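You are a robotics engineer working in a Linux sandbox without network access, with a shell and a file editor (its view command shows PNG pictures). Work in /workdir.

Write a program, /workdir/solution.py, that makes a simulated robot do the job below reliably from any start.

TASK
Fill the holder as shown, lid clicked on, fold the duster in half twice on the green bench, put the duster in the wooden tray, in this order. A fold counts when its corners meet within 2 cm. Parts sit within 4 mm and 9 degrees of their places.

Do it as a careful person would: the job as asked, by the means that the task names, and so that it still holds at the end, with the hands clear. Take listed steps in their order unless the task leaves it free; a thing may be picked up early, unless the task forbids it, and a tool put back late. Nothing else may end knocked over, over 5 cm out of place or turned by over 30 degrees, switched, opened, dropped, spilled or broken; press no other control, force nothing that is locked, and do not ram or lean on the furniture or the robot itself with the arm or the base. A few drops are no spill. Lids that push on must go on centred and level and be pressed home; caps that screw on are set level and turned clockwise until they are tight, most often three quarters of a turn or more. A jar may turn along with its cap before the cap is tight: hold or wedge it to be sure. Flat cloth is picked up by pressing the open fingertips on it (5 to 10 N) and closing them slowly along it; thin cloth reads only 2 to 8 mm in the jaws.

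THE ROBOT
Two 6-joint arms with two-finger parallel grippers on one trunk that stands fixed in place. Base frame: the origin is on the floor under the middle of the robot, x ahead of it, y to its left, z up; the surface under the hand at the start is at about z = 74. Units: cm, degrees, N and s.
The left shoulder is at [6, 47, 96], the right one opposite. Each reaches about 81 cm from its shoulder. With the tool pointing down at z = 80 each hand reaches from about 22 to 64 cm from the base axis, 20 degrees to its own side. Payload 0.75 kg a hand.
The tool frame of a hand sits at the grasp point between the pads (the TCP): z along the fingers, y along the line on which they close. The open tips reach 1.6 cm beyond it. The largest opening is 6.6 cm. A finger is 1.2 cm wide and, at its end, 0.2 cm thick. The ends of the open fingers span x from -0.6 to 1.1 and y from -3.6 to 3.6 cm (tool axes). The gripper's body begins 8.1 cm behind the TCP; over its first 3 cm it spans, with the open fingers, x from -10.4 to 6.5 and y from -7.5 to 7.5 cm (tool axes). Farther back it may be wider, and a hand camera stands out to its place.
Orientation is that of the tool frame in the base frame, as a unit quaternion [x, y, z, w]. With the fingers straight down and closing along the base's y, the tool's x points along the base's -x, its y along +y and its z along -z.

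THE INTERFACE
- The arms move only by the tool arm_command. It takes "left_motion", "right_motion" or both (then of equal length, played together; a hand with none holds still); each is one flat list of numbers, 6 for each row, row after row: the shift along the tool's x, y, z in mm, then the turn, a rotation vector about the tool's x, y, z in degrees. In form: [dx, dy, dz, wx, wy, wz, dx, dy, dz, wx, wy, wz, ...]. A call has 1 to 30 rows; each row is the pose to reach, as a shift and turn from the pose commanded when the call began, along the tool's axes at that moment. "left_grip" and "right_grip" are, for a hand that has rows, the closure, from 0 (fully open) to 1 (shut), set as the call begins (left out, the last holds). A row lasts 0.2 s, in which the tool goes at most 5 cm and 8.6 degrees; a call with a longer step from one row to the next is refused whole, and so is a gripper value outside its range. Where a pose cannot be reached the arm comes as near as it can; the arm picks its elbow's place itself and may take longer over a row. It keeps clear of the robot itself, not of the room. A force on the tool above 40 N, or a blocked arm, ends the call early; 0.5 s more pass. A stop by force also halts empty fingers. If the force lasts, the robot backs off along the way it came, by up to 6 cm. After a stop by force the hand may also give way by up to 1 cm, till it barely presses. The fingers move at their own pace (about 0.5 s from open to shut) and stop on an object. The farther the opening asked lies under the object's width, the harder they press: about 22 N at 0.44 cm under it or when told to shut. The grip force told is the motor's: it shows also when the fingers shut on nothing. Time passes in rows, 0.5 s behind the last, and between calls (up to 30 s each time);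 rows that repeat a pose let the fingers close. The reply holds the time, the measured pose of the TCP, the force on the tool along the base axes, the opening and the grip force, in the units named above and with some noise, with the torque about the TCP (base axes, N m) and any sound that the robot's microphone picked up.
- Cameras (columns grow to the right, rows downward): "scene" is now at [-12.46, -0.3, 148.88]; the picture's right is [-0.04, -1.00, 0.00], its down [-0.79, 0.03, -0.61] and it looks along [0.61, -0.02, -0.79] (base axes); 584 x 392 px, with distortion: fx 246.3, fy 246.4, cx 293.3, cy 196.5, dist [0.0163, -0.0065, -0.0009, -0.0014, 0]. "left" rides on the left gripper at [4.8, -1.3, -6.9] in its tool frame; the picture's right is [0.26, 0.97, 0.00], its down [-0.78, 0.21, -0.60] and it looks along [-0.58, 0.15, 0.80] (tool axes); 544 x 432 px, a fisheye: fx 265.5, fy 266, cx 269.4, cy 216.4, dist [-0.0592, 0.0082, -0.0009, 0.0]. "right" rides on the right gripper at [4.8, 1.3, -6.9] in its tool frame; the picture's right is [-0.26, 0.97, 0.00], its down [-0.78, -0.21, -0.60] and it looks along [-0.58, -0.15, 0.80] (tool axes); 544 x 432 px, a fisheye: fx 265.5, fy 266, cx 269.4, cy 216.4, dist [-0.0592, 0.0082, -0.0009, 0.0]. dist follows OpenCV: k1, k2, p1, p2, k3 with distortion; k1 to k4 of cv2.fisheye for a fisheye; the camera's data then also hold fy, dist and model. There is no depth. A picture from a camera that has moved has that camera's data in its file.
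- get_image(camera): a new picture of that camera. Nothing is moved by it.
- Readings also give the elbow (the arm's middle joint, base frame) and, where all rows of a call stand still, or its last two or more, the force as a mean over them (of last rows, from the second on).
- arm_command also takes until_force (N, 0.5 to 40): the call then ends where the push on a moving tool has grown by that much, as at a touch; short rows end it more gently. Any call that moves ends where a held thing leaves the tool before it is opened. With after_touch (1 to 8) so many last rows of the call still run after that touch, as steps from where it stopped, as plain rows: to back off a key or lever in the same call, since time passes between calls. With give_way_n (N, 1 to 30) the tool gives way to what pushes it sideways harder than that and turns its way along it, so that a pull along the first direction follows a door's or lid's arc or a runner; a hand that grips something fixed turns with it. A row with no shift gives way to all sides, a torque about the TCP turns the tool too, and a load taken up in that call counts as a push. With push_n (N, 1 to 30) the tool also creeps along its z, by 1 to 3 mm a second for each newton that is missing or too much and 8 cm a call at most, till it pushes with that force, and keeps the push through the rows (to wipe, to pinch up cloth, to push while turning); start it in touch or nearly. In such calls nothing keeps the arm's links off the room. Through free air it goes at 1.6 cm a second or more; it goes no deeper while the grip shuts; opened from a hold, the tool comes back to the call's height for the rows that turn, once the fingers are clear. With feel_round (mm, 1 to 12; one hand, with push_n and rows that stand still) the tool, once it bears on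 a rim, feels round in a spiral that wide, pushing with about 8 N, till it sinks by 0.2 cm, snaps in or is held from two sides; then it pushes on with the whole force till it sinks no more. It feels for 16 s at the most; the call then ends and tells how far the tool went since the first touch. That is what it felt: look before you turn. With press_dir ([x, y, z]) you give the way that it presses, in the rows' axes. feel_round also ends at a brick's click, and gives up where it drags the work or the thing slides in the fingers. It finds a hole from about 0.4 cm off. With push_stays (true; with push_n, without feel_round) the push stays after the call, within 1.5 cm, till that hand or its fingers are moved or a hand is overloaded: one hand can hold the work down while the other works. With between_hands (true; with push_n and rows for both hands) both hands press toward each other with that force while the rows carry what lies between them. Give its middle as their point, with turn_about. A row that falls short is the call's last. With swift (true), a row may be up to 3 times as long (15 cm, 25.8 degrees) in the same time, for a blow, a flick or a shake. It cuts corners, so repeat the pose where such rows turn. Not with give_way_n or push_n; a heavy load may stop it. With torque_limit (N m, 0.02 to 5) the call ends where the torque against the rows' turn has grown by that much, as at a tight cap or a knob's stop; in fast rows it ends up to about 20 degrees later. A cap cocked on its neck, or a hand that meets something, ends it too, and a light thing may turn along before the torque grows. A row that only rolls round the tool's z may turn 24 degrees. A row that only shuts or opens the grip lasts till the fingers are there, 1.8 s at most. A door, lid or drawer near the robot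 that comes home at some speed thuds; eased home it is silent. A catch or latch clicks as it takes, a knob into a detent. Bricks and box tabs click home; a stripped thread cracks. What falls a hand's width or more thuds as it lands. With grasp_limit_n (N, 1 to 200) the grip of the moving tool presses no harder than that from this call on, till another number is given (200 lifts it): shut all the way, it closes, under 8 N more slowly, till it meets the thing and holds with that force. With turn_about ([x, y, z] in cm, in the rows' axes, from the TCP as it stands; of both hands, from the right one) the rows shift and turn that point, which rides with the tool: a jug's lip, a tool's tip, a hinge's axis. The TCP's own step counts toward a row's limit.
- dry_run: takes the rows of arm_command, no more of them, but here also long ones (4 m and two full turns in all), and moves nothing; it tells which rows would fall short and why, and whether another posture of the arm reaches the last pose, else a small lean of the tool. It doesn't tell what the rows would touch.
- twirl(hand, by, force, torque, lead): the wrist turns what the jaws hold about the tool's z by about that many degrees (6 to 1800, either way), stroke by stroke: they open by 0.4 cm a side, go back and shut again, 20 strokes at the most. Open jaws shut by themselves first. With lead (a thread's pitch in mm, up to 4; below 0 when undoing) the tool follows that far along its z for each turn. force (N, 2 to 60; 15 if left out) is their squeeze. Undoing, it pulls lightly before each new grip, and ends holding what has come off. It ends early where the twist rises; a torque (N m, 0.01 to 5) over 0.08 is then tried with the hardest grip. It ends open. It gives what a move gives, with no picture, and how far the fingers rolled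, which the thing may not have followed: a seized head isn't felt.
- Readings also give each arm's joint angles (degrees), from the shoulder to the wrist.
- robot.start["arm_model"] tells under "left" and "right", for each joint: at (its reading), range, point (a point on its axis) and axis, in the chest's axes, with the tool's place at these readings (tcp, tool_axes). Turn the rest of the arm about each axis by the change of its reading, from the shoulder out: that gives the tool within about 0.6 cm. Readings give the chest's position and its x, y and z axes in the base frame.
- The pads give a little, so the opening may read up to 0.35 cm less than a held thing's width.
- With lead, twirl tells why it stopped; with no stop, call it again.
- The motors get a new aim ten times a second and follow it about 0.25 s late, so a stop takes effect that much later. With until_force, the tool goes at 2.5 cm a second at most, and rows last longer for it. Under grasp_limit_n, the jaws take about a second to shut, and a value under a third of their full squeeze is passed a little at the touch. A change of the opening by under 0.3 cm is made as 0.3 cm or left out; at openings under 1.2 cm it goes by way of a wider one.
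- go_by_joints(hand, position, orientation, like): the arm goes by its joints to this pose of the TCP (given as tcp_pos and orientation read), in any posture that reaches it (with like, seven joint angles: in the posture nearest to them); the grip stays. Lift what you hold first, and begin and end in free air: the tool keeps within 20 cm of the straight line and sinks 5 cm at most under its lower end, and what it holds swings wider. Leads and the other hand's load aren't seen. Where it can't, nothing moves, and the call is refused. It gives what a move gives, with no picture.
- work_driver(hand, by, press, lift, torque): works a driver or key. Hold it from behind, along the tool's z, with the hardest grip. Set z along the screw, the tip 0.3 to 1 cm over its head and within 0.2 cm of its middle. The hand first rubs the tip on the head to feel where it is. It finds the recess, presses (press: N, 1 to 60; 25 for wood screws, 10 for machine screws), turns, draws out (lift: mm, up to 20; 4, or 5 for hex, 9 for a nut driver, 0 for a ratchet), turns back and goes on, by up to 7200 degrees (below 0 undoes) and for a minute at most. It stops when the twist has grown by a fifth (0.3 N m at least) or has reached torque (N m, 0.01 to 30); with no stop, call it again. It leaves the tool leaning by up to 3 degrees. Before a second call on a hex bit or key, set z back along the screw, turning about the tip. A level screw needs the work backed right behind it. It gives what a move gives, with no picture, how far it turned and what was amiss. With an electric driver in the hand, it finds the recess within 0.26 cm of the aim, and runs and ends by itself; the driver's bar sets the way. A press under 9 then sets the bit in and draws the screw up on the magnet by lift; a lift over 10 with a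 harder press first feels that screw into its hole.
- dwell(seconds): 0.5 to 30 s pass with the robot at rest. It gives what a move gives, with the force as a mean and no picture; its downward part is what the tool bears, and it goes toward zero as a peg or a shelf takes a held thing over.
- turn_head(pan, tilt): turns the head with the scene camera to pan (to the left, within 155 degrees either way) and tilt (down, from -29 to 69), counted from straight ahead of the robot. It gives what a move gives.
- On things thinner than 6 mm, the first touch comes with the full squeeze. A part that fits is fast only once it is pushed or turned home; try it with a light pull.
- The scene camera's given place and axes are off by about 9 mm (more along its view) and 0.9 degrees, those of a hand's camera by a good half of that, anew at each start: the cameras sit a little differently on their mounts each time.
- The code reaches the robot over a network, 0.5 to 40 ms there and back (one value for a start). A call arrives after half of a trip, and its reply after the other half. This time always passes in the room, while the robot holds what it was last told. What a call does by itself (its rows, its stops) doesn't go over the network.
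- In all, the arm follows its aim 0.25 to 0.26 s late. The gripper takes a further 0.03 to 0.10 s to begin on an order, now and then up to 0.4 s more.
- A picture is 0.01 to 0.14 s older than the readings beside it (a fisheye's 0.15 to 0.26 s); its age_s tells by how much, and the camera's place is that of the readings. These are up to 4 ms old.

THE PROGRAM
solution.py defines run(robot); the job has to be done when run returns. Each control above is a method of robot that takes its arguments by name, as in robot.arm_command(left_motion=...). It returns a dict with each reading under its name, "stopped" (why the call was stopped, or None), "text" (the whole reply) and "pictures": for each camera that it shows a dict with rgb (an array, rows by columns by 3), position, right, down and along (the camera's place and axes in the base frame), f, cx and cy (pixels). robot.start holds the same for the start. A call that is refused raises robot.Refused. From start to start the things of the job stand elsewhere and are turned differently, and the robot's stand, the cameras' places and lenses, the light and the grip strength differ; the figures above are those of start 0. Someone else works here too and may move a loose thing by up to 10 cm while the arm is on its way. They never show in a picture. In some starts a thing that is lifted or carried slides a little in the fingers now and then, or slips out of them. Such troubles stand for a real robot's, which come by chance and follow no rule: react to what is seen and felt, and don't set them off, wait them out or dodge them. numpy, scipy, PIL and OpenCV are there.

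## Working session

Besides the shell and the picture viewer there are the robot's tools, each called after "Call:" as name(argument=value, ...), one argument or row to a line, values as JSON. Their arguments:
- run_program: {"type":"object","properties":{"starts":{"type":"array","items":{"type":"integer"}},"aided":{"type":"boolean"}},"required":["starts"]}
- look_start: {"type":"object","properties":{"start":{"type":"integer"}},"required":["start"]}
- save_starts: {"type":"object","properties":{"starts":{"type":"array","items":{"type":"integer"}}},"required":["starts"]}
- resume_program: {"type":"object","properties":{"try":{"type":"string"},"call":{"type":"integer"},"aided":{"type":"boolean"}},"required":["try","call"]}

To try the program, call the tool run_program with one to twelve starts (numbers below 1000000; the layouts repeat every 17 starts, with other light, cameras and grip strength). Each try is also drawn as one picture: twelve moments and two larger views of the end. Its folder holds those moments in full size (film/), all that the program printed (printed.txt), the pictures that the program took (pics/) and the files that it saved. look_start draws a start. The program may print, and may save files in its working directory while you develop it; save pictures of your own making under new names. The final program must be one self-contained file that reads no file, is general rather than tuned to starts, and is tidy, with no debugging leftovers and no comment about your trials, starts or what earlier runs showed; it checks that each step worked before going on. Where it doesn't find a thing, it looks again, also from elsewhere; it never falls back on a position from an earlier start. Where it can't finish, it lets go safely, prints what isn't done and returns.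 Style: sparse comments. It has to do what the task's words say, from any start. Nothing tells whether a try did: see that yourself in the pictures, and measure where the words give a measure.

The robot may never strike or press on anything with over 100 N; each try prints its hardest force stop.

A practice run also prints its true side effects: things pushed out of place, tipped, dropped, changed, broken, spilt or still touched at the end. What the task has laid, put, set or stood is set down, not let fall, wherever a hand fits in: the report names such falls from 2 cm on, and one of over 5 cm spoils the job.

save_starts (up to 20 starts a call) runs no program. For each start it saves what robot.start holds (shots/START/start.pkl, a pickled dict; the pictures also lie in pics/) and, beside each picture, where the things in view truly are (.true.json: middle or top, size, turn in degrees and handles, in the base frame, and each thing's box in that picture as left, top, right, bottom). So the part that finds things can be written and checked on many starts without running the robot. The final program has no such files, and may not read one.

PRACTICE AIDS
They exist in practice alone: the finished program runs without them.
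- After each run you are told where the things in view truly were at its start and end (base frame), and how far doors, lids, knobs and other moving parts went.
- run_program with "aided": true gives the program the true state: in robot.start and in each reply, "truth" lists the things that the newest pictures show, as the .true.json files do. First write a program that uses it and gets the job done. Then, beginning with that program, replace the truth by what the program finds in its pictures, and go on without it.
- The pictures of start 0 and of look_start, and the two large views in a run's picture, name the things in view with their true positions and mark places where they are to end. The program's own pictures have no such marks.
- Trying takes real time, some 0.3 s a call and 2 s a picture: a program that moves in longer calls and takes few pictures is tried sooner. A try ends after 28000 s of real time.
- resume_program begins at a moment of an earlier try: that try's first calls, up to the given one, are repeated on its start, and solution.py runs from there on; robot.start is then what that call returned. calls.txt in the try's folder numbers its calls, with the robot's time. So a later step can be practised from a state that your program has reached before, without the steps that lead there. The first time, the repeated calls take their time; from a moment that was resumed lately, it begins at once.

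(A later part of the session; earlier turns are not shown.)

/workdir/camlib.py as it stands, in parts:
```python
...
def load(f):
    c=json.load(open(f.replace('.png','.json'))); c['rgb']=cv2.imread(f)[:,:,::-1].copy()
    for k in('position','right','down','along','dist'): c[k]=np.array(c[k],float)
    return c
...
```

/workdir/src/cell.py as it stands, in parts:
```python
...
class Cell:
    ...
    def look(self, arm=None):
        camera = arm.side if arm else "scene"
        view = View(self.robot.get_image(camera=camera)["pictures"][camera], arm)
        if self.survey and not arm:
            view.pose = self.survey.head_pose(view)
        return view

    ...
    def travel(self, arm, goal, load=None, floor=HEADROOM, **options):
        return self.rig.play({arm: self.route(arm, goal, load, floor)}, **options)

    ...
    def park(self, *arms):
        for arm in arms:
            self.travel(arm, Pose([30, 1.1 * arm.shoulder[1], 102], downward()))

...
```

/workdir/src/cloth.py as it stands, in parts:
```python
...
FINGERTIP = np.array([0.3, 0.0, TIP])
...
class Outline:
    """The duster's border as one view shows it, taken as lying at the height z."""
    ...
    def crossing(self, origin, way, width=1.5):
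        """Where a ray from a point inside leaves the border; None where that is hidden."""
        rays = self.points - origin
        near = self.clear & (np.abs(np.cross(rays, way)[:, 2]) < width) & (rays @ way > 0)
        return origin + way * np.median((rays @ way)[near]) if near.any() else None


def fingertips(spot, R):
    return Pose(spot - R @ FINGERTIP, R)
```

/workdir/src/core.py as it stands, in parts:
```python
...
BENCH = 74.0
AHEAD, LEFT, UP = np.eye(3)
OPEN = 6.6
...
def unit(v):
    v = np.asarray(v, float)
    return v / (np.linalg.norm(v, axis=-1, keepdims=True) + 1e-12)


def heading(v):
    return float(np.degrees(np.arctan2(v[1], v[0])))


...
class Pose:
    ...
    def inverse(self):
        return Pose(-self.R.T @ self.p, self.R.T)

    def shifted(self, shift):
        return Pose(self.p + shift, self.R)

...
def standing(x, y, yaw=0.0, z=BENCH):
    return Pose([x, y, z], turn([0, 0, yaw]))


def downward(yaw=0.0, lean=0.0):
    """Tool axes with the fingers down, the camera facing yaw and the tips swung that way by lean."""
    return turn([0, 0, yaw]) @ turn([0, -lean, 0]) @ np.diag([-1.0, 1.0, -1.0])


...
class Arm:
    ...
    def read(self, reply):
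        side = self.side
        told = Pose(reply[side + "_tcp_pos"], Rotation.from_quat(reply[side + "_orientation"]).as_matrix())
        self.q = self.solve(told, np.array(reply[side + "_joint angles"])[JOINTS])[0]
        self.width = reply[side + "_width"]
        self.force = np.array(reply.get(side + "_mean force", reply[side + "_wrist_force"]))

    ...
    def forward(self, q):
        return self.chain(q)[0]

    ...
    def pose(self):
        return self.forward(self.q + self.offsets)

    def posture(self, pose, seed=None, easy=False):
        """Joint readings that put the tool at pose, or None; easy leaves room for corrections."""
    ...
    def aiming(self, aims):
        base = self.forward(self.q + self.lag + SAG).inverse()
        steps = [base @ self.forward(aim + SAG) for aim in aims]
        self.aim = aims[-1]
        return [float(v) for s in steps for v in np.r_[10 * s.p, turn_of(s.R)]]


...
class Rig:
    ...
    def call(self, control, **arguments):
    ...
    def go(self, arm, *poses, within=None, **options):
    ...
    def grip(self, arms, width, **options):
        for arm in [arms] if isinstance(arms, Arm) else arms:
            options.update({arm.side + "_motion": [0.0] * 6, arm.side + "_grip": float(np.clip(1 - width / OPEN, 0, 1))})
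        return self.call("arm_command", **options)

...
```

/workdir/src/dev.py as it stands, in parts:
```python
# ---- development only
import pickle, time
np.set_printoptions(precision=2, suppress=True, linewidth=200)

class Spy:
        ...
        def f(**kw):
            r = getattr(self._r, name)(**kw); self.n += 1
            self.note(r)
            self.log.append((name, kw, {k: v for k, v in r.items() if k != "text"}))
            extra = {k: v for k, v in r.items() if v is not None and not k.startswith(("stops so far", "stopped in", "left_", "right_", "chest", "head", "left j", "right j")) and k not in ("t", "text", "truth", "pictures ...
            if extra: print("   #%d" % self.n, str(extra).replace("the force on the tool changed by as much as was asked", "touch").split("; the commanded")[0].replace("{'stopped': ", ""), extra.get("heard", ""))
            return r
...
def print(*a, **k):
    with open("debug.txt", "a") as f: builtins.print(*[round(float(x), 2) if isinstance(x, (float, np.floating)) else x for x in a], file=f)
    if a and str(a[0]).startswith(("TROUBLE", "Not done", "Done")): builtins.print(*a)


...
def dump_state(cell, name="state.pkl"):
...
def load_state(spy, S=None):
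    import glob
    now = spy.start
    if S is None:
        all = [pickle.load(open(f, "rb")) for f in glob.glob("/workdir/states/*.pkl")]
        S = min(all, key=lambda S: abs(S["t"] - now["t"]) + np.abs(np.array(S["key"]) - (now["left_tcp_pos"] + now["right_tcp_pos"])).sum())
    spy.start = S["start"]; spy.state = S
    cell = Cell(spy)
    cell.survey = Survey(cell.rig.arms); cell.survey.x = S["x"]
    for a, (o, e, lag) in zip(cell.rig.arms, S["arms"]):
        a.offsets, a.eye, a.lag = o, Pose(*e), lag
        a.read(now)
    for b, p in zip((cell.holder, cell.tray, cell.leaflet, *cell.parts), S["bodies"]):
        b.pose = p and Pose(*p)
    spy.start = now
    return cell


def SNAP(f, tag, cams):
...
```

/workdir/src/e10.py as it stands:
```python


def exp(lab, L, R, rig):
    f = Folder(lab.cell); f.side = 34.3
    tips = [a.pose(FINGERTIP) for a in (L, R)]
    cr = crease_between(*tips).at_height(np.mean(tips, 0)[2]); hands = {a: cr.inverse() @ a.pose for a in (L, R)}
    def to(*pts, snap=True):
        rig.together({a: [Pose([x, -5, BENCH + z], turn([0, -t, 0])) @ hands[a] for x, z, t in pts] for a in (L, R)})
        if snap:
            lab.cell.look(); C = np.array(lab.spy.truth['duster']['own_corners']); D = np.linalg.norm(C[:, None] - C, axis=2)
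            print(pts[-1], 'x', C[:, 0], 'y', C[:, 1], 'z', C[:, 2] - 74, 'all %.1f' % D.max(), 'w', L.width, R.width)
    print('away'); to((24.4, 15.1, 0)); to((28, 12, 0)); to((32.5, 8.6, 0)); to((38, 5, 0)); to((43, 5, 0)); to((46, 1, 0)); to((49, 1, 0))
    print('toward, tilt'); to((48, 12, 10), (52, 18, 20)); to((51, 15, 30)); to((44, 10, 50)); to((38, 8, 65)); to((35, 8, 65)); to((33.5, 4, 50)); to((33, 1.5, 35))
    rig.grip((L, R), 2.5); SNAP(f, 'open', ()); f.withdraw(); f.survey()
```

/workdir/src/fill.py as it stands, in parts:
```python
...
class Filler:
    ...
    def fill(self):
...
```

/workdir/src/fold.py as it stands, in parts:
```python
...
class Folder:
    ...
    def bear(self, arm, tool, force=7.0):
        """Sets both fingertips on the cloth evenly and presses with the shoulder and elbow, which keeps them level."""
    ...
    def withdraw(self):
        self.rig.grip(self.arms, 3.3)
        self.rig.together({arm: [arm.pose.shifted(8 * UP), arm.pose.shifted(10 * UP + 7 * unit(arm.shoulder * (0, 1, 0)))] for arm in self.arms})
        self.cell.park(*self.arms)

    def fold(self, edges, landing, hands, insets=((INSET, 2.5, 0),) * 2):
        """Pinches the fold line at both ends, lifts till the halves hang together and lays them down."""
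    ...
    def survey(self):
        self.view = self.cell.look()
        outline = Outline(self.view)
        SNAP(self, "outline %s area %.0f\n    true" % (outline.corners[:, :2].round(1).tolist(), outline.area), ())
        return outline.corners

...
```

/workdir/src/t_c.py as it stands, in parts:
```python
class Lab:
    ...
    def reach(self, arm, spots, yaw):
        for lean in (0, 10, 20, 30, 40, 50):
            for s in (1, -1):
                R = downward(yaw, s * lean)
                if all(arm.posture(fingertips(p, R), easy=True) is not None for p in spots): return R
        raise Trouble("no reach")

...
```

```bash
cd /workdir && python - <<'E'
s=open('src/dev.py').read()
s=s.replace('''    if S is None:
        all''','''    if S is None and STATE: S = pickle.load(open("/workdir/states/%s.pkl" % STATE, "rb"))
    if S is None:
        all''').replace("import pickle, time","import pickle, time\nSTATE = ''")
open('src/dev.py','w').write(s)
E
cat > mx.sh <<'E'
cd /workdir/src; cat core.py vision.py survey.py cell.py fill.py cloth.py fold.py dev.py t_c.py $1.py | sed "s/^STATE = ''/STATE = '$2'/" > ../solution.py; cd ..; python -c "import solution"
E
cat > last.sh <<'E'
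cd /workdir; d=$(ls -d runs/* | tail -1); cut -c1-${W:-200} $d/debug.txt; [ -n "$1" ] && python show.py $d "$@"; true
E
sh mx.sh e10 s14_f2
```

```text
(no output)
```

Call:
resume_program(
  try="runs/032_start14",
  call=316,
  aided=true,
)

```text
start 14: the program ran to its end; ended at 545 s after 18 calls; force stops 0; side effects: duster is still touched; picture: runs/033_start14/film.png
truly, at the start (base frame, cm): polish tin middle [42.9, 17.9, 76.1], turned -173.0 degrees; lemon oil bottle middle [39.8, 43.7, 78.7], turned 147.0 degrees; round wax brush middle [44.9, 34.7, 79.6], turned -68.0 degrees; pale filler stick middle [45.1, 24.0, 77.1], turned -115.0 degrees; dark filler stick middle [28.2, 32.2, 77.1], turned -125.0 degrees; red lid middle [37.4, 34.0, 74.6], turned -174.0 degrees; duster middle [47.0, -3.1, 74.0], its own corners [[29.7, 14.9, 74.1], [29.4, -19.5, 74.1], [63.5, -20.3, 74.1], [63.8, 14.0, 74.1]], 100% lying open; green bench top [65.0, -3.0, 74.0], turned -90.0 degrees; wooden tray top [44.2, -36.3, 74.5], turned -78.0 degrees
truly, at the end (base frame, cm): polish tin middle [55.1, 38.6, 77.1], turned -123.0 degrees; lemon oil bottle middle [55.1, 31.8, 79.7], turned -164.0 degrees; round wax brush middle [55.0, 26.5, 80.6], turned -23.0 degrees; pale filler stick middle [53.0, 21.6, 78.1], turned -91.0 degrees; dark filler stick middle [57.2, 21.6, 78.1], turned -91.0 degrees; red lid middle [55.1, 38.6, 78.8], turned -138.0 degrees; duster middle [51.5, -4.7, 81.6], its own corners [[54.2, 3.4, 74.1], [51.0, 1.5, 74.1], [52.1, 3.6, 74.1], [52.3, 3.3, 74.1]], 9% lying open; green bench top [65.0, -3.0, 74.0], turned -90.0 degrees; wooden tray top [44.2, -36.3, 74.5], turned -78.0 degrees; wooden tray middle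 [44.2, -36.3, 75.5], turned -78.0 degrees
TROUBLE the right hand can't reach [ 46.9 -12.2  88.1]
```

```bash
sh /workdir/last.sh 4 0.65 1-100
```

```text
away
(24.4, 15.1, 0) x [26.  22.8 23.2 25.3] y [3.4 2.4 2.7 3.3] z [ 0.1 -0.1 -0.5  0.1] all 3.4 w 0.19 0.17
(28, 12, 0) x [25.  22.9 23.1 24.2] y [2.4 2.4 2.9 1.6] z [ 0.1 -2.6 -2.9  0.1] all 3.6 w 0.19 0.17
(32.5, 8.6, 0) x [25.  22.3 22.7 24.3] y [2.1 2.4 3.  1. ] z [ 0.1 -2.9 -3.2  0.1] all 4.2 w 0.19 0.17
(38, 5, 0) x [26.1 23.9 23.9 25.5] y [2.5 2.8 3.3 1.3] z [0.1 0.2 0.  0.1] all 2.6 w 0.19 0.17
(43, 5, 0) x [30.7 29.  28.9 30.2] y [3.1 2.8 3.4 2.1] z [0.1 0.2 0.2 0.1] all 1.8 w 0.19 0.17
(46, 1, 0) x [31.5 30.7 30.6 31.6] y [3.5 2.5 3.3 2.7] z [0.1 0.4 0.3 0.2] all 1.3 w 0.21 0.17
(49, 1, 0) x [34.  33.6 33.5 34.1] y [3.7 2.6 3.3 2.9] z [0.1 0.4 0.3 0.2] all 1.2 w 0.21 0.17
toward, tilt
(52, 18, 20) x [53.6 50.3 50.5 52.3] y [2.8 1.4 3.4 3. ] z [1.3 1.  1.7 1.7] all 3.6 w 0.19 0.17
(51, 15, 30) x [54.2 51.  52.1 52.3] y [3.4 1.5 3.6 3.3] z [0.1 0.1 0.1 0.1] all 3.7 w 0.21 0.17
TROUBLE the right hand can't reach [ 46.9 -12.2  88.1]
```

```bash
cd /workdir && python - <<'E'
s=open('src/e10.py').read()
i=s.index("    print('away')")
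s=s[:i]+'''    def again(): to((40, 9, 0), (34, 18.5, 0), (26, 18, 0), snap=False); rig.call('dwell', seconds=1)
    print('A'); to((24.4, 15.1, 0), (31, 7, 0), (38, 1.2, 0)); to((41, 1, 0)); to((44, 1, 0)); to((47, 1, 0)); again()
    print('B'); to((27, 15.1, 0), (35, 7, 0), (42, 1.2, 0)); to((44.5, 1, 0)); to((47, 1, 0)); again()
    print('C'); to((22, 18, 0), (22, 15.1, 0), (31, 7, 0), (40, 2.5, 0)); to((43, 2, 0)); to((45, 0.7, 0))
    rig.grip((L, R), 3.3); SNAP(f, 'open', ()); f.withdraw(); f.survey(); dump_state(lab.cell, 'f2.pkl')
'''
open('src/e10.py','w').write(s)
E
sh mx.sh e10 s14_f2
```

```text
(no output)
```

Call:
resume_program(
  try="runs/032_start14",
  call=316,
  aided=true,
)

```text
start 14: the program ran to its end; ended at 584 s after 32 calls; force stops 0; side effects: none; picture: runs/034_start14/film.png
truly, at the start (base frame, cm): polish tin middle [42.9, 17.9, 76.1], turned -173.0 degrees; lemon oil bottle middle [39.8, 43.7, 78.7], turned 147.0 degrees; round wax brush middle [44.9, 34.7, 79.6], turned -68.0 degrees; pale filler stick middle [45.1, 24.0, 77.1], turned -115.0 degrees; dark filler stick middle [28.2, 32.2, 77.1], turned -125.0 degrees; red lid middle [37.4, 34.0, 74.6], turned -174.0 degrees; duster middle [47.0, -3.1, 74.0], its own corners [[29.7, 14.9, 74.1], [29.4, -19.5, 74.1], [63.5, -20.3, 74.1], [63.8, 14.0, 74.1]], 100% lying open; green bench top [65.0, -3.0, 74.0], turned -90.0 degrees; wooden tray top [44.2, -36.3, 74.5], turned -78.0 degrees
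truly, at the end (base frame, cm): polish tin middle [55.1, 38.6, 77.1], turned -123.0 degrees; lemon oil bottle middle [55.1, 31.8, 79.7], turned -164.0 degrees; round wax brush middle [55.0, 26.5, 80.6], turned -23.0 degrees; pale filler stick middle [53.0, 21.6, 78.1], turned -91.0 degrees; dark filler stick middle [57.2, 21.6, 78.1], turned -91.0 degrees; red lid middle [55.1, 38.6, 78.8], turned -138.0 degrees; duster middle [37.7, -4.9, 74.6], its own corners [[29.2, 3.1, 74.1], [29.5, 2.0, 74.4], [29.6, 3.4, 74.3], [29.7, 3.2, 74.2]], 24% lying open; green bench top [65.0, -3.0, 74.0], turned -90.0 degrees; wooden tray top [44.2, -36.3, 74.5], turned -78.0 degrees; wooden tray middle [44.2, -36.3, 75.5], turned -78.0 degrees
state f2.pkl 32
```

```bash
sh /workdir/last.sh 4 0.65 1-100
```

```text
A
(38, 1.2, 0) x [27.1 22.6 22.5 26.5] y [2.8 1.9 2.5 1.1] z [0.1 0.1 0.  0.2] all 4.6 w 0.19 0.17
(41, 1, 0) x [29.9 25.4 25.3 29.3] y [2.8 1.9 2.4 1.1] z [0.1 0.2 0.1 0.2] all 4.6 w 0.19 0.17
(44, 1, 0) x [32.9 28.6 28.5 32.4] y [2.9 1.9 2.5 1.2] z [0.1 0.2 0.1 0.2] all 4.4 w 0.19 0.17
(47, 1, 0) x [35.9 31.7 31.5 35.3] y [2.9 1.8 2.3 1.2] z [0.1 0.2 0.1 0.2] all 4.4 w 0.19 0.17
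B
(42, 1.2, 0) x [27.9 25.5 26.6 27.7] y [2.3 1.  2.6 2.3] z [0.1 0.1 0.2 0.2] all 2.7 w 0.23 0.17
(44.5, 1, 0) x [29.4 27.9 28.8 29.4] y [2.5 1.3 2.9 2.5] z [0.1 0.3 0.3 0.2] all 1.9 w 0.21 0.17
(47, 1, 0) x [32.  30.6 31.5 32.1] y [2.7 1.4 3.  2.6] z [0.1 0.3 0.3 0.2] all 1.9 w 0.21 0.17
C
(40, 2.5, 0) x [25.4 24.6 25.  25.6] y [2.2 2.4 3.6 2.4] z [0.1 0.3 0.2 0.1] all 1.5 w 0.21 0.17
(43, 2, 0) x [28.1 27.5 27.8 28.3] y [2.8 2.3 3.6 3. ] z [0.1 0.4 0.2 0.1] all 1.3 w 0.21 0.17
(45, 0.7, 0) x [29.3 29.5 29.6 29.7] y [3.  1.9 3.3 3.1] z [0.1 0.4 0.3 0.2] all 1.4 w 0.21 0.17
26 open [[29.2,3.1],[29.4,2.0,74.4],[29.5,3.4,74.3],[29.7,3.2,74.2]] top 77.1 w 3.31 3.29 pairs 1.2 all 1.4
31 outline [[29.2, 2.2], [30.8, -14.2], [45.8, -13.5], [46.2, 2.5]] area 294
    true [[29.2,3.1],[29.5,2.0,74.4],[29.6,3.4,74.3],[29.7,3.2,74.2]] top 77.3 w 3.31 3.29 pairs 1.2 all 1.4
```

```bash
cd /workdir; cp runs/034_start14/f2.pkl states/s14_f2.pkl; tail -1 runs/034_start14/calls.txt; ls runs/034_start14/film; python - <<'E'
import cv2,glob,numpy as np
f=sorted(glob.glob('/workdir/runs/034_start14/film/*'))
ims=[cv2.imread(x) for x in f[-2:]]; print([i.shape for i in ims])
h=min(i.shape[0] for i in ims); cv2.imwrite('/workdir/pics/a.png',np.hstack([cv2.resize(i,None,fx=520/i.shape[0],fy=520/i.shape[0]) for i in ims]))
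E
```

```text
348 584.4 s dwell
00_525s.png
01_525s.png
02_532s.png
03_534s.png
04_536s.png
05_548s.png
06_551s.png
07_563s.png
08_565s.png
09_567s.png
10_583s.png
11_584s.png
[(400, 640, 3), (400, 640, 3)]
```

View /workdir/pics/a.png

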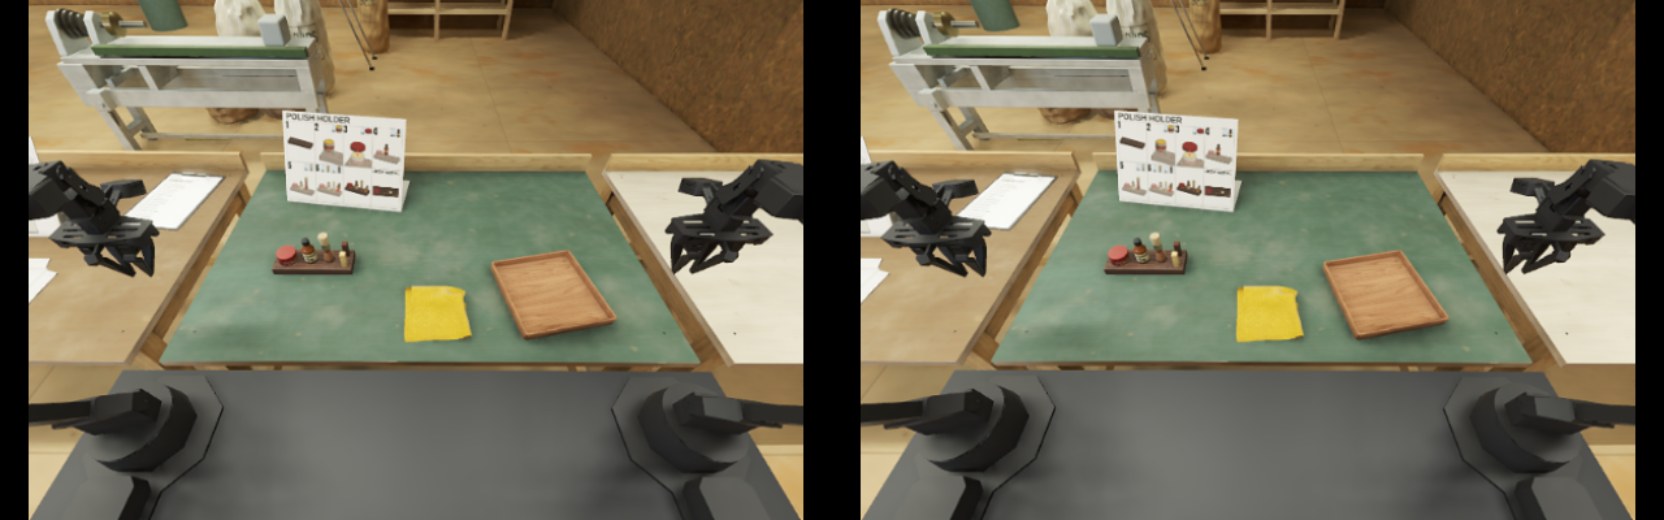

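```bash
cd /workdir && cat > src/e11.py <<'E'


def exp(lab, L, R, rig):
    f = Folder(lab.cell); f.side = 34.3; cell = lab.cell
    C = f.survey()
    mid = C[2:].mean(0); out = unit(mid - C[:2].mean(0))
    rig.grip(L, OPEN); cell.travel(L, fingertips(np.array([mid[0] - 3, mid[1] + 22, BENCH + 3.5]), downward(-90, 25)))
    Rm = lab.reach(R, [mid, mid + 18 * UP], heading(out) + 90)
    rig.grip(R, 5.0); cell.travel(R, fingertips(mid, Rm) @ Pose(-11 * UP), floor=84)
    o = Outline(cell.look(R), BENCH + 0.8); cell.look(L)
    side = np.cross(UP, out)
    ends = [o.crossing(mid - 6 * out, w) for w in (side, -side)]; m = np.mean(ends, 0); rim = o.crossing(m, out, 2.5); print(ends, rim)
    spot = rim - 1.8 * out
    tool = fingertips(spot + 0.3 * UP, Rm)
    rig.go(R, tool.shifted(3 * UP)); f.bear(R, tool, 6); SNAP(f, 'borne', ('left', 'right'))
    q0, aim0 = R.q, R.aim
    for w in (4.3, 3.6, 2.9, 2.2, 1.5, 0):
        s = (5.0 - max(w, 0.8)) / 2
        q = R.posture(R.forward(q0 + R.offsets).shifted(-s * out), q0)
        aim = aim0 + q - q0
        m = R.aiming([aim] * 2)
        rig.call('arm_command', right_motion=m, right_grip=1 - w / OPEN, grasp_limit_n=30); R.lag = R.aim - R.q
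        print(w, R.width, (R.pose(FINGERTIP) - spot) @ out, R.force)
    rig.grip(R, 0); SNAP(f, 'shut', ('left', 'right'))
    g = R.pose
    rig.go(R, g.shifted(7 * UP), step=1.5); SNAP(f, 'up7', ('left', 'right', 'scene'))
    rig.go(R, g.shifted(19 * UP), step=1.5); SNAP(f, 'up19', ('left', 'scene'))
    T = cell.tray.pose; yaw = heading(T.R[:, 0]); yaw += 90 * round((-90 - yaw) / 90); land = standing(*T.p[:2], yaw)
    start = standing(*g(FINGERTIP)[:2], heading(out)); hand = start.inverse() @ fingertips(start.p, g.R)
    def to(*pts): rig.go(R, *[land @ Pose([x, 0, z]) @ hand for x, z in pts], step=1.5)
    to((-13.5, 19)); to((-13.5, 16), (-7, 13.5), (-2.5, 10.5)); SNAP(f, 'half', ('scene',))
    to((2.5, 6), (5, 3.2), (6, 1.5)); SNAP(f, 'laid', ('scene', 'right'))
    rig.grip(R, 3.3); rig.go(R, R.pose.shifted(8 * UP)); SNAP(f, 'clear', ('right',)); cell.park(L, R); SNAP(f, 'end', ())
E
sh mx.sh e11 s14_f2
```

```text
(no output)
```

Call:
resume_program(
  try="runs/034_start14",
  call=348,
  aided=true,
)

```text
start 14: the program crashed; ended at 598 s after 7 calls; force stops 0; side effects: none; picture: runs/035_start14/film.png
truly, at the start (base frame, cm): polish tin middle [42.9, 17.9, 76.1], turned -173.0 degrees; lemon oil bottle middle [39.8, 43.7, 78.7], turned 147.0 degrees; round wax brush middle [44.9, 34.7, 79.6], turned -68.0 degrees; pale filler stick middle [45.1, 24.0, 77.1], turned -115.0 degrees; dark filler stick middle [28.2, 32.2, 77.1], turned -125.0 degrees; red lid middle [37.4, 34.0, 74.6], turned -174.0 degrees; duster middle [47.0, -3.1, 74.0], its own corners [[29.7, 14.9, 74.1], [29.4, -19.5, 74.1], [63.5, -20.3, 74.1], [63.8, 14.0, 74.1]], 100% lying open; green bench top [65.0, -3.0, 74.0], turned -90.0 degrees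; wooden tray top [44.2, -36.3, 74.5], turned -78.0 degrees
truly, at the end (base frame, cm): polish tin middle [55.1, 38.6, 77.1], turned -123.0 degrees; lemon oil bottle middle [55.1, 31.8, 79.7], turned -164.0 degrees; round wax brush middle [55.0, 26.5, 80.6], turned -23.0 degrees; pale filler stick middle [53.0, 21.6, 78.1], turned -91.0 degrees; dark filler stick middle [57.2, 21.6, 78.1], turned -91.0 degrees; red lid middle [55.1, 38.6, 78.8], turned -138.0 degrees; duster middle [37.7, -4.9, 74.6], its own corners [[29.2, 3.1, 74.1], [29.5, 2.0, 74.4], [29.6, 3.4, 74.3], [29.7, 3.2, 74.2]], 24% lying open; green bench top [65.0, -3.0, 74.0], turned -90.0 degrees; wooden tray top [44.2, -36.3, 74.5], turned -78.0 degrees; wooden tray middle [44.2, -36.3, 75.5], turned -78.0 degrees
Traceback (most recent call last):
  File "solution.py", line 1841, in run
    exp(lab, lab.L, lab.R, lab.rig)
    ~~~^^^^^^^^^^^^^^^^^^^^^^^^^^^^
  File "solution.py", line 1858, in exp
    ends = [o.crossing(mid - 6 * out, w) for w in (side, -side)]; m = np.mean(ends, 0); rim = o.crossing(m, out, 2.5); print(ends, rim)
                                                                      ~~~~~~~^^^^^^^^^
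TypeError: unsupported operand type(s) for +: 'NoneType' and 'NoneType'
```

```bash
sh /workdir/last.sh 4 0.65 2-100
```

```text
1 outline [[29.2, 2.2], [30.8, -14.2], [46.0, -13.0], [45.8, 2.8]] area 293
    true [[29.2,3.1],[29.5,2.0,74.4],[29.6,3.4,74.3],[29.7,3.2,74.2]] top 77.3 w 3.31 3.29 pairs 1.2 all 1.4
```

View /workdir/pics/a.png

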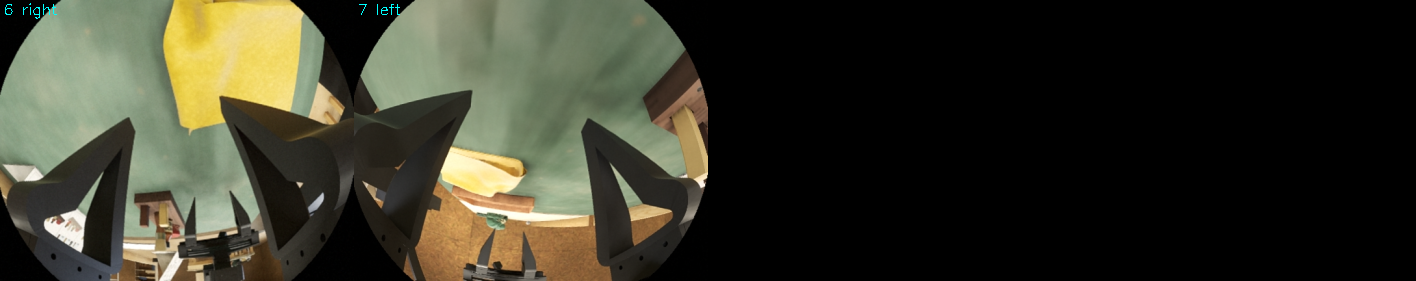

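```bash
cd /workdir && python - <<'E'
s=open('src/e11.py').read()
s=s.replace("ends = [o.crossing(mid - 6 * out, w) for w in (side, -side)]; m = np.mean(ends, 0); rim = o.crossing(m, out, 2.5); print(ends, rim)","rim = o.crossing(mid - 5 * out, out, 2.5); print(rim)")
s=s.replace("mid[0] - 3, mid[1] + 22, BENCH + 3.5]), downward(-90, 25)","mid[0] - 3, mid[1] + 19, BENCH + 2]), downward(-90, 10)")
open('src/e11.py','w').write(s)
E
sh mx.sh e11 s14_f2
```

```text
(no output)
```

Call:
resume_program(
  try="runs/034_start14",
  call=348,
  aided=true,
)

```text
start 14: the program ran to its end; ended at 637 s after 40 calls; force stops 0; side effects: none; picture: runs/036_start14/film.png
truly, at the start (base frame, cm): polish tin middle [42.9, 17.9, 76.1], turned -173.0 degrees; lemon oil bottle middle [39.8, 43.7, 78.7], turned 147.0 degrees; round wax brush middle [44.9, 34.7, 79.6], turned -68.0 degrees; pale filler stick middle [45.1, 24.0, 77.1], turned -115.0 degrees; dark filler stick middle [28.2, 32.2, 77.1], turned -125.0 degrees; red lid middle [37.4, 34.0, 74.6], turned -174.0 degrees; duster middle [47.0, -3.1, 74.0], its own corners [[29.7, 14.9, 74.1], [29.4, -19.5, 74.1], [63.5, -20.3, 74.1], [63.8, 14.0, 74.1]], 100% lying open; green bench top [65.0, -3.0, 74.0], turned -90.0 degrees; wooden tray top [44.2, -36.3, 74.5], turned -78.0 degrees
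truly, at the end (base frame, cm): polish tin middle [55.1, 38.6, 77.1], turned -123.0 degrees; lemon oil bottle middle [55.1, 31.8, 79.7], turned -164.0 degrees; round wax brush middle [55.0, 26.5, 80.6], turned -23.0 degrees; pale filler stick middle [53.0, 21.6, 78.1], turned -91.0 degrees; dark filler stick middle [57.2, 21.6, 78.1], turned -91.0 degrees; red lid middle [55.1, 38.6, 78.8], turned -138.0 degrees; duster middle [43.6, -31.8, 76.1], its own corners [[48.7, -25.1, 74.6], [49.3, -26.6, 75.8], [39.4, -19.4, 74.4], [39.4, -19.5, 74.1]], 25% lying open; green bench top [65.0, -3.0, 74.0], turned -90.0 degrees; wooden tray top [44.2, -36.3, 74.5], turned -78.0 degrees; wooden tray middle [44.2, -36.3, 75.5], turned -78.0 degrees
```

```bash
sh /workdir/last.sh 4 0.65 8-100
```

```text
1 outline [[29.2, 2.2], [30.8, -14.2], [45.5, -13.8], [45.8, 2.8]] area 293
    true [[29.2,3.1],[29.5,2.0,74.4],[29.6,3.4,74.3],[29.7,3.2,74.2]] top 77.3 w 3.31 3.29 pairs 1.2 all 1.4
[46.34 -5.48 74.  ]
   bear [ 0.05 -0.2   0.14] tilt -0.01 F [-1.47 -2.2   7.71] trim [0. 0.]
12 borne [[29.2,3.1],[29.4,2.1,74.4],[29.5,3.4,74.3],[29.7,3.2,74.2]] top 77.5 w 6.59 5.0 pairs 1.1 all 1.3
4.3 4.31 -0.09 [-0.5 -0.6  9.2]
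3.6 3.63 -0.23 [ 0.9 -0.1  9. ]
2.9 2.91 -0.39 [4.2 2.3 8.9]
2.2 2.05 -0.59 [4.2 3.5 8.7]
   #17 'stopped in row 2 (right hand): the held thing left the tool 
1.5 1.58 -0.87 [-1.3 -1.   2. ]
0 1.04 -0.73 [2.2 2.1 2.7]
21 shut [[29.4,2.8],[29.8,1.7,74.4],[29.7,3.0,74.3],[29.9,2.9,74.2]] top 77.7 w 6.59 1.04 pairs 1.2 all 1.3
25 up7 [[32.6,1.9],[34.1,1.1,74.4],[32.9,2.1,74.3],[33.0,2.0,74.2]] top 83.9 w 6.59 1.03 pairs 1.6 all 1.7
28 up19 [[46.6,-0.5,76.4],[42.6,0.3,79.6],[41.5,-2.6],[42.9,-2.1]] top 95.5 w 6.59 1.03 pairs 5.2 all 6.3
31 half [[46.7,-21.8],[46.4,-20.7,76.2],[38.4,-14.8],[36.4,-17.1,74.5]] top 86.1 w 6.59 1.06 pairs 3.1 all 11.3
34 laid [[48.6,-25.3,74.6],[49.4,-26.9,75.9],[39.5,-19.1,75.1],[39.4,-19.5]] top 79.3 w 6.59 1.06 pairs 2.2 all 12.6
37 clear [[48.7,-25.1,74.6],[49.3,-26.6,75.8],[39.4,-19.4,74.4],[39.4,-19.5]] top 79.2 w 6.59 3.27 pairs 2.0 all 12.3
40 end [[48.7,-25.1,74.6],[49.3,-26.6,75.8],[39.4,-19.4,74.4],[39.4,-19.5]] top 79.2 w 6.59 3.27 pairs 2.0 all 12.3
```

```bash
cd /workdir; ls; wc -l src/*.py; ls runs | tail -5; cat mk.sh mx.sh last.sh
```

```text
anchor.py
ba.py
camlib.py
colstat.py
crops.py
errfit.py
fric.py
grip.py
kin.py
last.sh
lib.py
mk.sh
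mont.py
mx.sh
pics
prof.py
runs
shots
show.py
solution.py
src
start0
states
t1.py
t10.py
t11.py
t12.py
t13.py
t14.py
t15.py
t16.py
t17.py
t18.py
t19.py
t2.py
t20.py
t21.py
t22.py
t23.py
t24.py
t25.py
t26.py
t27.py
t28.py
t29.py
t3.py
t30.py
t31.py
t32.py
t4.py
t5.py
t6.py
t7.py
t8.py
t9.py
tab.py
tri.py
   216 src/cell.py
    53 src/cloth.py
   281 src/core.py
    84 src/dev.py
    25 src/e1.py
    16 src/e10.py
    33 src/e11.py
    23 src/e2.py
    24 src/e3.py
    24 src/e4.py
    43 src/e5.py
    39 src/e6.py
     9 src/e7.py
     7 src/e8.py
    16 src/e9.py
   288 src/fill.py
   223 src/fold.py
   101 src/survey.py
    78 src/t_c.py
    21 src/t_cal.py
    40 src/t_cloth1.py
    16 src/t_fill.py
    17 src/t_hand.py
    24 src/t_model.py
    22 src/t_mot.py
   522 src/vision.py
  2245 total
032_start14
033_start14
034_start14
035_start14
036_start14
cd /workdir/src; cat core.py vision.py survey.py cell.py fill.py cloth.py fold.py dev.py $1.py > ../solution.py; cd ..; python -c "import solution"
cd /workdir/src; cat core.py vision.py survey.py cell.py fill.py cloth.py fold.py dev.py t_c.py $1.py | sed "s/^STATE = ''/STATE = '$2'/" > ../solution.py; cd ..; python -c "import solution"
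cd /workdir; d=$(ls -d runs/* | tail -1); cut -c1-${W:-200} $d/debug.txt; [ -n "$1" ] && python show.py $d "$@"; true
```

```bash
cd /workdir; cat src/core.py
```

```text
"""Fills the polish holder, folds the duster twice and lays it in the tray (cm, degrees, N)."""
import itertools

import cv2
import numpy as np
from scipy.spatial import cKDTree
from scipy.spatial.transform import Rotation

BENCH = 74.0
AHEAD, LEFT, UP = np.eye(3)
OPEN = 6.6
TIP = 1.65


class Trouble(Exception):
    """A step that could not be done."""


class Setback(Trouble):
    """A step that went wrong and is worth another try."""


# ---------------------------------------------------------------- geometry

def turn(vector):
    return cv2.Rodrigues(np.radians(np.asarray(vector, float)))[0]


def turn_of(matrix):
    return Rotation.from_matrix(matrix).as_rotvec(degrees=True)


def unit(v):
    v = np.asarray(v, float)
    return v / (np.linalg.norm(v, axis=-1, keepdims=True) + 1e-12)


def heading(v):
    return float(np.degrees(np.arctan2(v[1], v[0])))


def wrap(angle, period=360.0):
    return (angle + period / 2) % period - period / 2


class Pose:
    def __init__(self, p=(0, 0, 0), R=None):
        self.p = np.array(p, float)
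        self.R = np.eye(3) if R is None else np.array(R, float)

    def __matmul__(self, other):
        return Pose(self(other.p), self.R @ other.R)

    def __call__(self, points):
        return np.asarray(points, float) @ self.R.T + self.p

    def inverse(self):
        return Pose(-self.R.T @ self.p, self.R.T)

    def shifted(self, shift):
        return Pose(self.p + shift, self.R)

    def at_height(self, z):
        return Pose([self.p[0], self.p[1], z], self.R)

    def nudged(self, x):
        return Pose(self.p + x[:3], turn(x[3:6]) @ self.R)

    def toward(self, other, share):
        spin = turn_of(other.R @ self.R.T)
        return Pose(self.p + share * (other.p - self.p), turn(share * spin) @ self.R)

    def gap(self, other):
        return np.linalg.norm(other.p - self.p), np.linalg.norm(turn_of(other.R @ self.R.T))


def standing(x, y, yaw=0.0, z=BENCH):
    return Pose([x, y, z], turn([0, 0, yaw]))


def downward(yaw=0.0, lean=0.0):
    """Tool axes with the fingers down, the camera facing yaw and the tips swung that way by lean."""
    return turn([0, 0, yaw]) @ turn([0, -lean, 0]) @ np.diag([-1.0, 1.0, -1.0])


def line(a, b, step=3.0):
    far, spin = a.gap(b)
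    n = int(max(1, np.ceil(far / step), np.ceil(spin / 5.5)))
    return [a.toward(b, (i + 1) / n) for i in range(n)]


# ---------------------------------------------------------------- arms

JOINTS = [0, 1, 3, 4, 5, 6]
DEAD_BAND = np.array([0.27, 0.63, 0.38, 0.04, 0.04, 0.28])
SAG = np.array([0.0, -0.27, 0.0, 0.0, 0.0, 0.0])


class Arm:
    """Kinematics of one arm, with the joint and camera offsets that calibration finds."""

    def __init__(self, start, side):
        model = start["arm_model"][side]
        chest = Pose(start["chest position"], np.array(start["chest axes"]).T)
        self.side = side
        self.zero = np.array(model["at"])[JOINTS]
        self.limits = np.array(model["range"])[JOINTS]
        self.points = chest(np.array(model["point"])[JOINTS])
        self.axes = unit(np.array(model["axis"])[JOINTS] @ chest.R.T)
        tool_axes = Rotation.from_matrix(np.array(model["tool_axes"]).T).as_matrix()
        self.tool = chest @ Pose(model["tcp"], tool_axes)
        self.shoulder = self.points[1]
        self.wrist = self.tool.inverse()(self.points[4])
        self.span = np.linalg.norm(np.diff(self.points[[1, 2, 4]], axis=0), axis=1).sum()
        self.offsets = np.zeros(6)
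        self.lag = np.zeros(6)
        self.read(start)
        self.mount = self.forward(self.q).inverse() @ camera_pose(start["pictures"][side])
        self.eye = self.mount

    def read(self, reply):
        side = self.side
        told = Pose(reply[side + "_tcp_pos"], Rotation.from_quat(reply[side + "_orientation"]).as_matrix())
        self.q = self.solve(told, np.array(reply[side + "_joint angles"])[JOINTS])[0]
        self.width = reply[side + "_width"]
        self.force = np.array(reply.get(side + "_mean force", reply[side + "_wrist_force"]))

    def chain(self, q):
        frame, axes, points = Pose(), [], []
        for axis, point, angle in zip(self.axes, self.points, q - self.zero):
            axes.append(frame.R @ axis)
            points.append(frame(point))
            R = turn(axis * angle)
            frame = frame @ Pose(point - R @ point, R)
        return frame @ self.tool, np.array(axes), np.array(points)

    def forward(self, q):
        return self.chain(q)[0]

    def solve(self, goal, q):
        q = np.array(q, float)
        for _ in range(40):
            pose, axes, points = self.chain(q)
            J = np.c_[np.cross(axes, pose.p - points), 10 * axes].T
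            error = np.r_[goal.p - pose.p, 10 * np.radians(turn_of(goal.R @ pose.R.T))]
            if np.abs(error).max() < 2e-3:
                return q, True
            step = np.degrees(np.linalg.solve(J.T @ J + 0.02 * np.eye(6), J.T @ error))
            q += step * min(1.0, 20.0 / np.abs(step).max())
        return q, False

    @property
    def pose(self):
        return self.forward(self.q + self.offsets)

    def posture(self, pose, seed=None, easy=False):
        """Joint readings that put the tool at pose, or None; easy leaves room for corrections."""
        if np.linalg.norm(pose(self.wrist) - self.shoulder) > self.span:
            return None
        if seed is None:
            waist = heading(pose.p - self.shoulder) - heading(self.tool.p - self.shoulder)
            seed = np.array([self.zero[0] + waist * self.axes[0][2], 25, 85, 0, 70, 0.0])
            seed[5] = wrap(turn_of(self.forward(seed).R.T @ pose.R)[2] * (self.axes[5] @ self.tool.R[:, 2]))
        q, found = self.solve(pose, seed + self.offsets)
        q = q - self.offsets
        spare = np.array([8, 4, 8, 12, 12, 12]) if easy else 1.5
        inside = (q > self.limits[:, 0] + spare).all() and (q < self.limits[:, 1] - spare).all()
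        return q if found and inside and q[2] > (26 if easy else 9) and q[4] > (18 if easy else 8) else None

    def joint_path(self, poses, q=None):
        path, q = [], self.q if q is None else q
        for pose in poses:
            q = self.posture(pose, q)
            if q is None:
                raise Trouble(f"the {self.side} hand can't reach {pose.p.round(1)}")
            path.append(q)
        return path

    def rows(self, path, settle):
        """Rows that lead each joint by its dead band, so that the tool itself follows the path."""
        last, lead, aims = self.q, np.zeros(6), []
        for q in path:
            lead = np.where(np.abs(q - last) > 0.02, np.sign(q - last) * DEAD_BAND, lead)
            aims.append(q + lead)
            last = q
        if settle:
            aims += [aims[-1], aims[-1], last]
        return self.aiming(aims)

    def aiming(self, aims):
        base = self.forward(self.q + self.lag + SAG).inverse()
        steps = [base @ self.forward(aim + SAG) for aim in aims]
        self.aim = aims[-1]
        return [float(v) for s in steps for v in np.r_[10 * s.p, turn_of(s.R)]]


def camera_pose(picture):
    axes = np.array([picture["right"], picture["down"], picture["along"]]).T
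    return Pose(picture["position"], Rotation.from_matrix(axes).as_matrix())


class Rig:
    def __init__(self, robot):
        self.robot = robot
        self.left, self.right = Arm(robot.start, "left"), Arm(robot.start, "right")
        self.arms = (self.left, self.right)
        self.heard = ""

    def call(self, control, **arguments):
        try:
            reply = getattr(self.robot, control)(**arguments)
        except self.robot.Refused as refusal:
            raise Trouble(f"{control} was refused: {refusal}")
        for arm in self.arms:
            arm.read(reply)
        self.heard += str(reply.get("heard") or "")
        return reply

    def play(self, paths, settle=True, pressing=False, **options):
        """Runs joint paths of equal length; pressing keeps what the arms fell short as their lag."""
        count = len(next(iter(paths.values())))
        for first in range(0, count, 26):
            final = first + 26 >= count
            motions = {arm.side + "_motion": arm.rows(path[first:first + 26], settle and final)
                       for arm, path in paths.items()}
            before = {arm: arm.q for arm in paths}
            reply = self.call("arm_command", **motions, **options)
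            for arm, path in paths.items():
                if reply["stopped"]:
                    arm.lag = np.clip(arm.q - before[arm], -DEAD_BAND, DEAD_BAND)
                elif pressing or not (settle and final):
                    arm.lag = arm.aim - arm.q
                else:
                    arm.lag = np.clip(0.4 * (arm.aim - arm.q), -0.2, 0.2)
            if reply["stopped"]:
                break
        return reply

    def aim(self, arm, aims):
        """Gives the motors these angles as they are, to press with."""
        reply = self.call("arm_command", **{arm.side + "_motion": arm.aiming(aims)})
        arm.lag = np.zeros(6) if reply["stopped"] else arm.aim - arm.q
        return reply

    def follow(self, arm, poses, step=3.0, **options):
        path, last = [], arm.pose
        for pose in poses:
            path += line(last, pose, step)
            last = pose
        return self.play({arm: arm.joint_path(path)}, **options)

    def together(self, goals, step=1.5, **options):
        """Moves the hands through their lists of poses in step with each other."""
        paths = {arm: [arm.pose] for arm in goals}
        for poses in zip(*goals.values()):
            n = max(len(line(path[-1], pose, step)) for path, pose in zip(paths.values(), poses))
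            for path, pose in zip(paths.values(), poses):
                path += [path[-1].toward(pose, (i + 1) / n) for i in range(n)]
        return self.play({arm: arm.joint_path(path[1:]) for arm, path in paths.items()}, **options)

    def go(self, arm, *poses, within=None, **options):
        before = arm.force
        reply = self.follow(arm, poses, **options)
        for _ in range(4 if within else 0):
            far, spin = arm.pose.gap(poses[-1])
            if reply["stopped"] or far + spin / 8 < within or np.linalg.norm(arm.force - before) > 8:
                break
            reply = self.follow(arm, poses[-1:])
        return reply

    def grip(self, arms, width, **options):
        for arm in [arms] if isinstance(arms, Arm) else arms:
            options.update({arm.side + "_motion": [0.0] * 6, arm.side + "_grip": float(np.clip(1 - width / OPEN, 0, 1))})
        return self.call("arm_command", **options)

    def push(self, arm, force, rows, **options):
        """Bears straight down with that force while the rows stand still."""
        down = [float(v) for v in -UP @ arm.pose.R]
        reply = self.call("arm_command", **{arm.side + "_motion": [0.0] * 6 * rows}, push_n=force, press_dir=down, **options)
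        arm.lag = np.zeros(6)
        return reply
```

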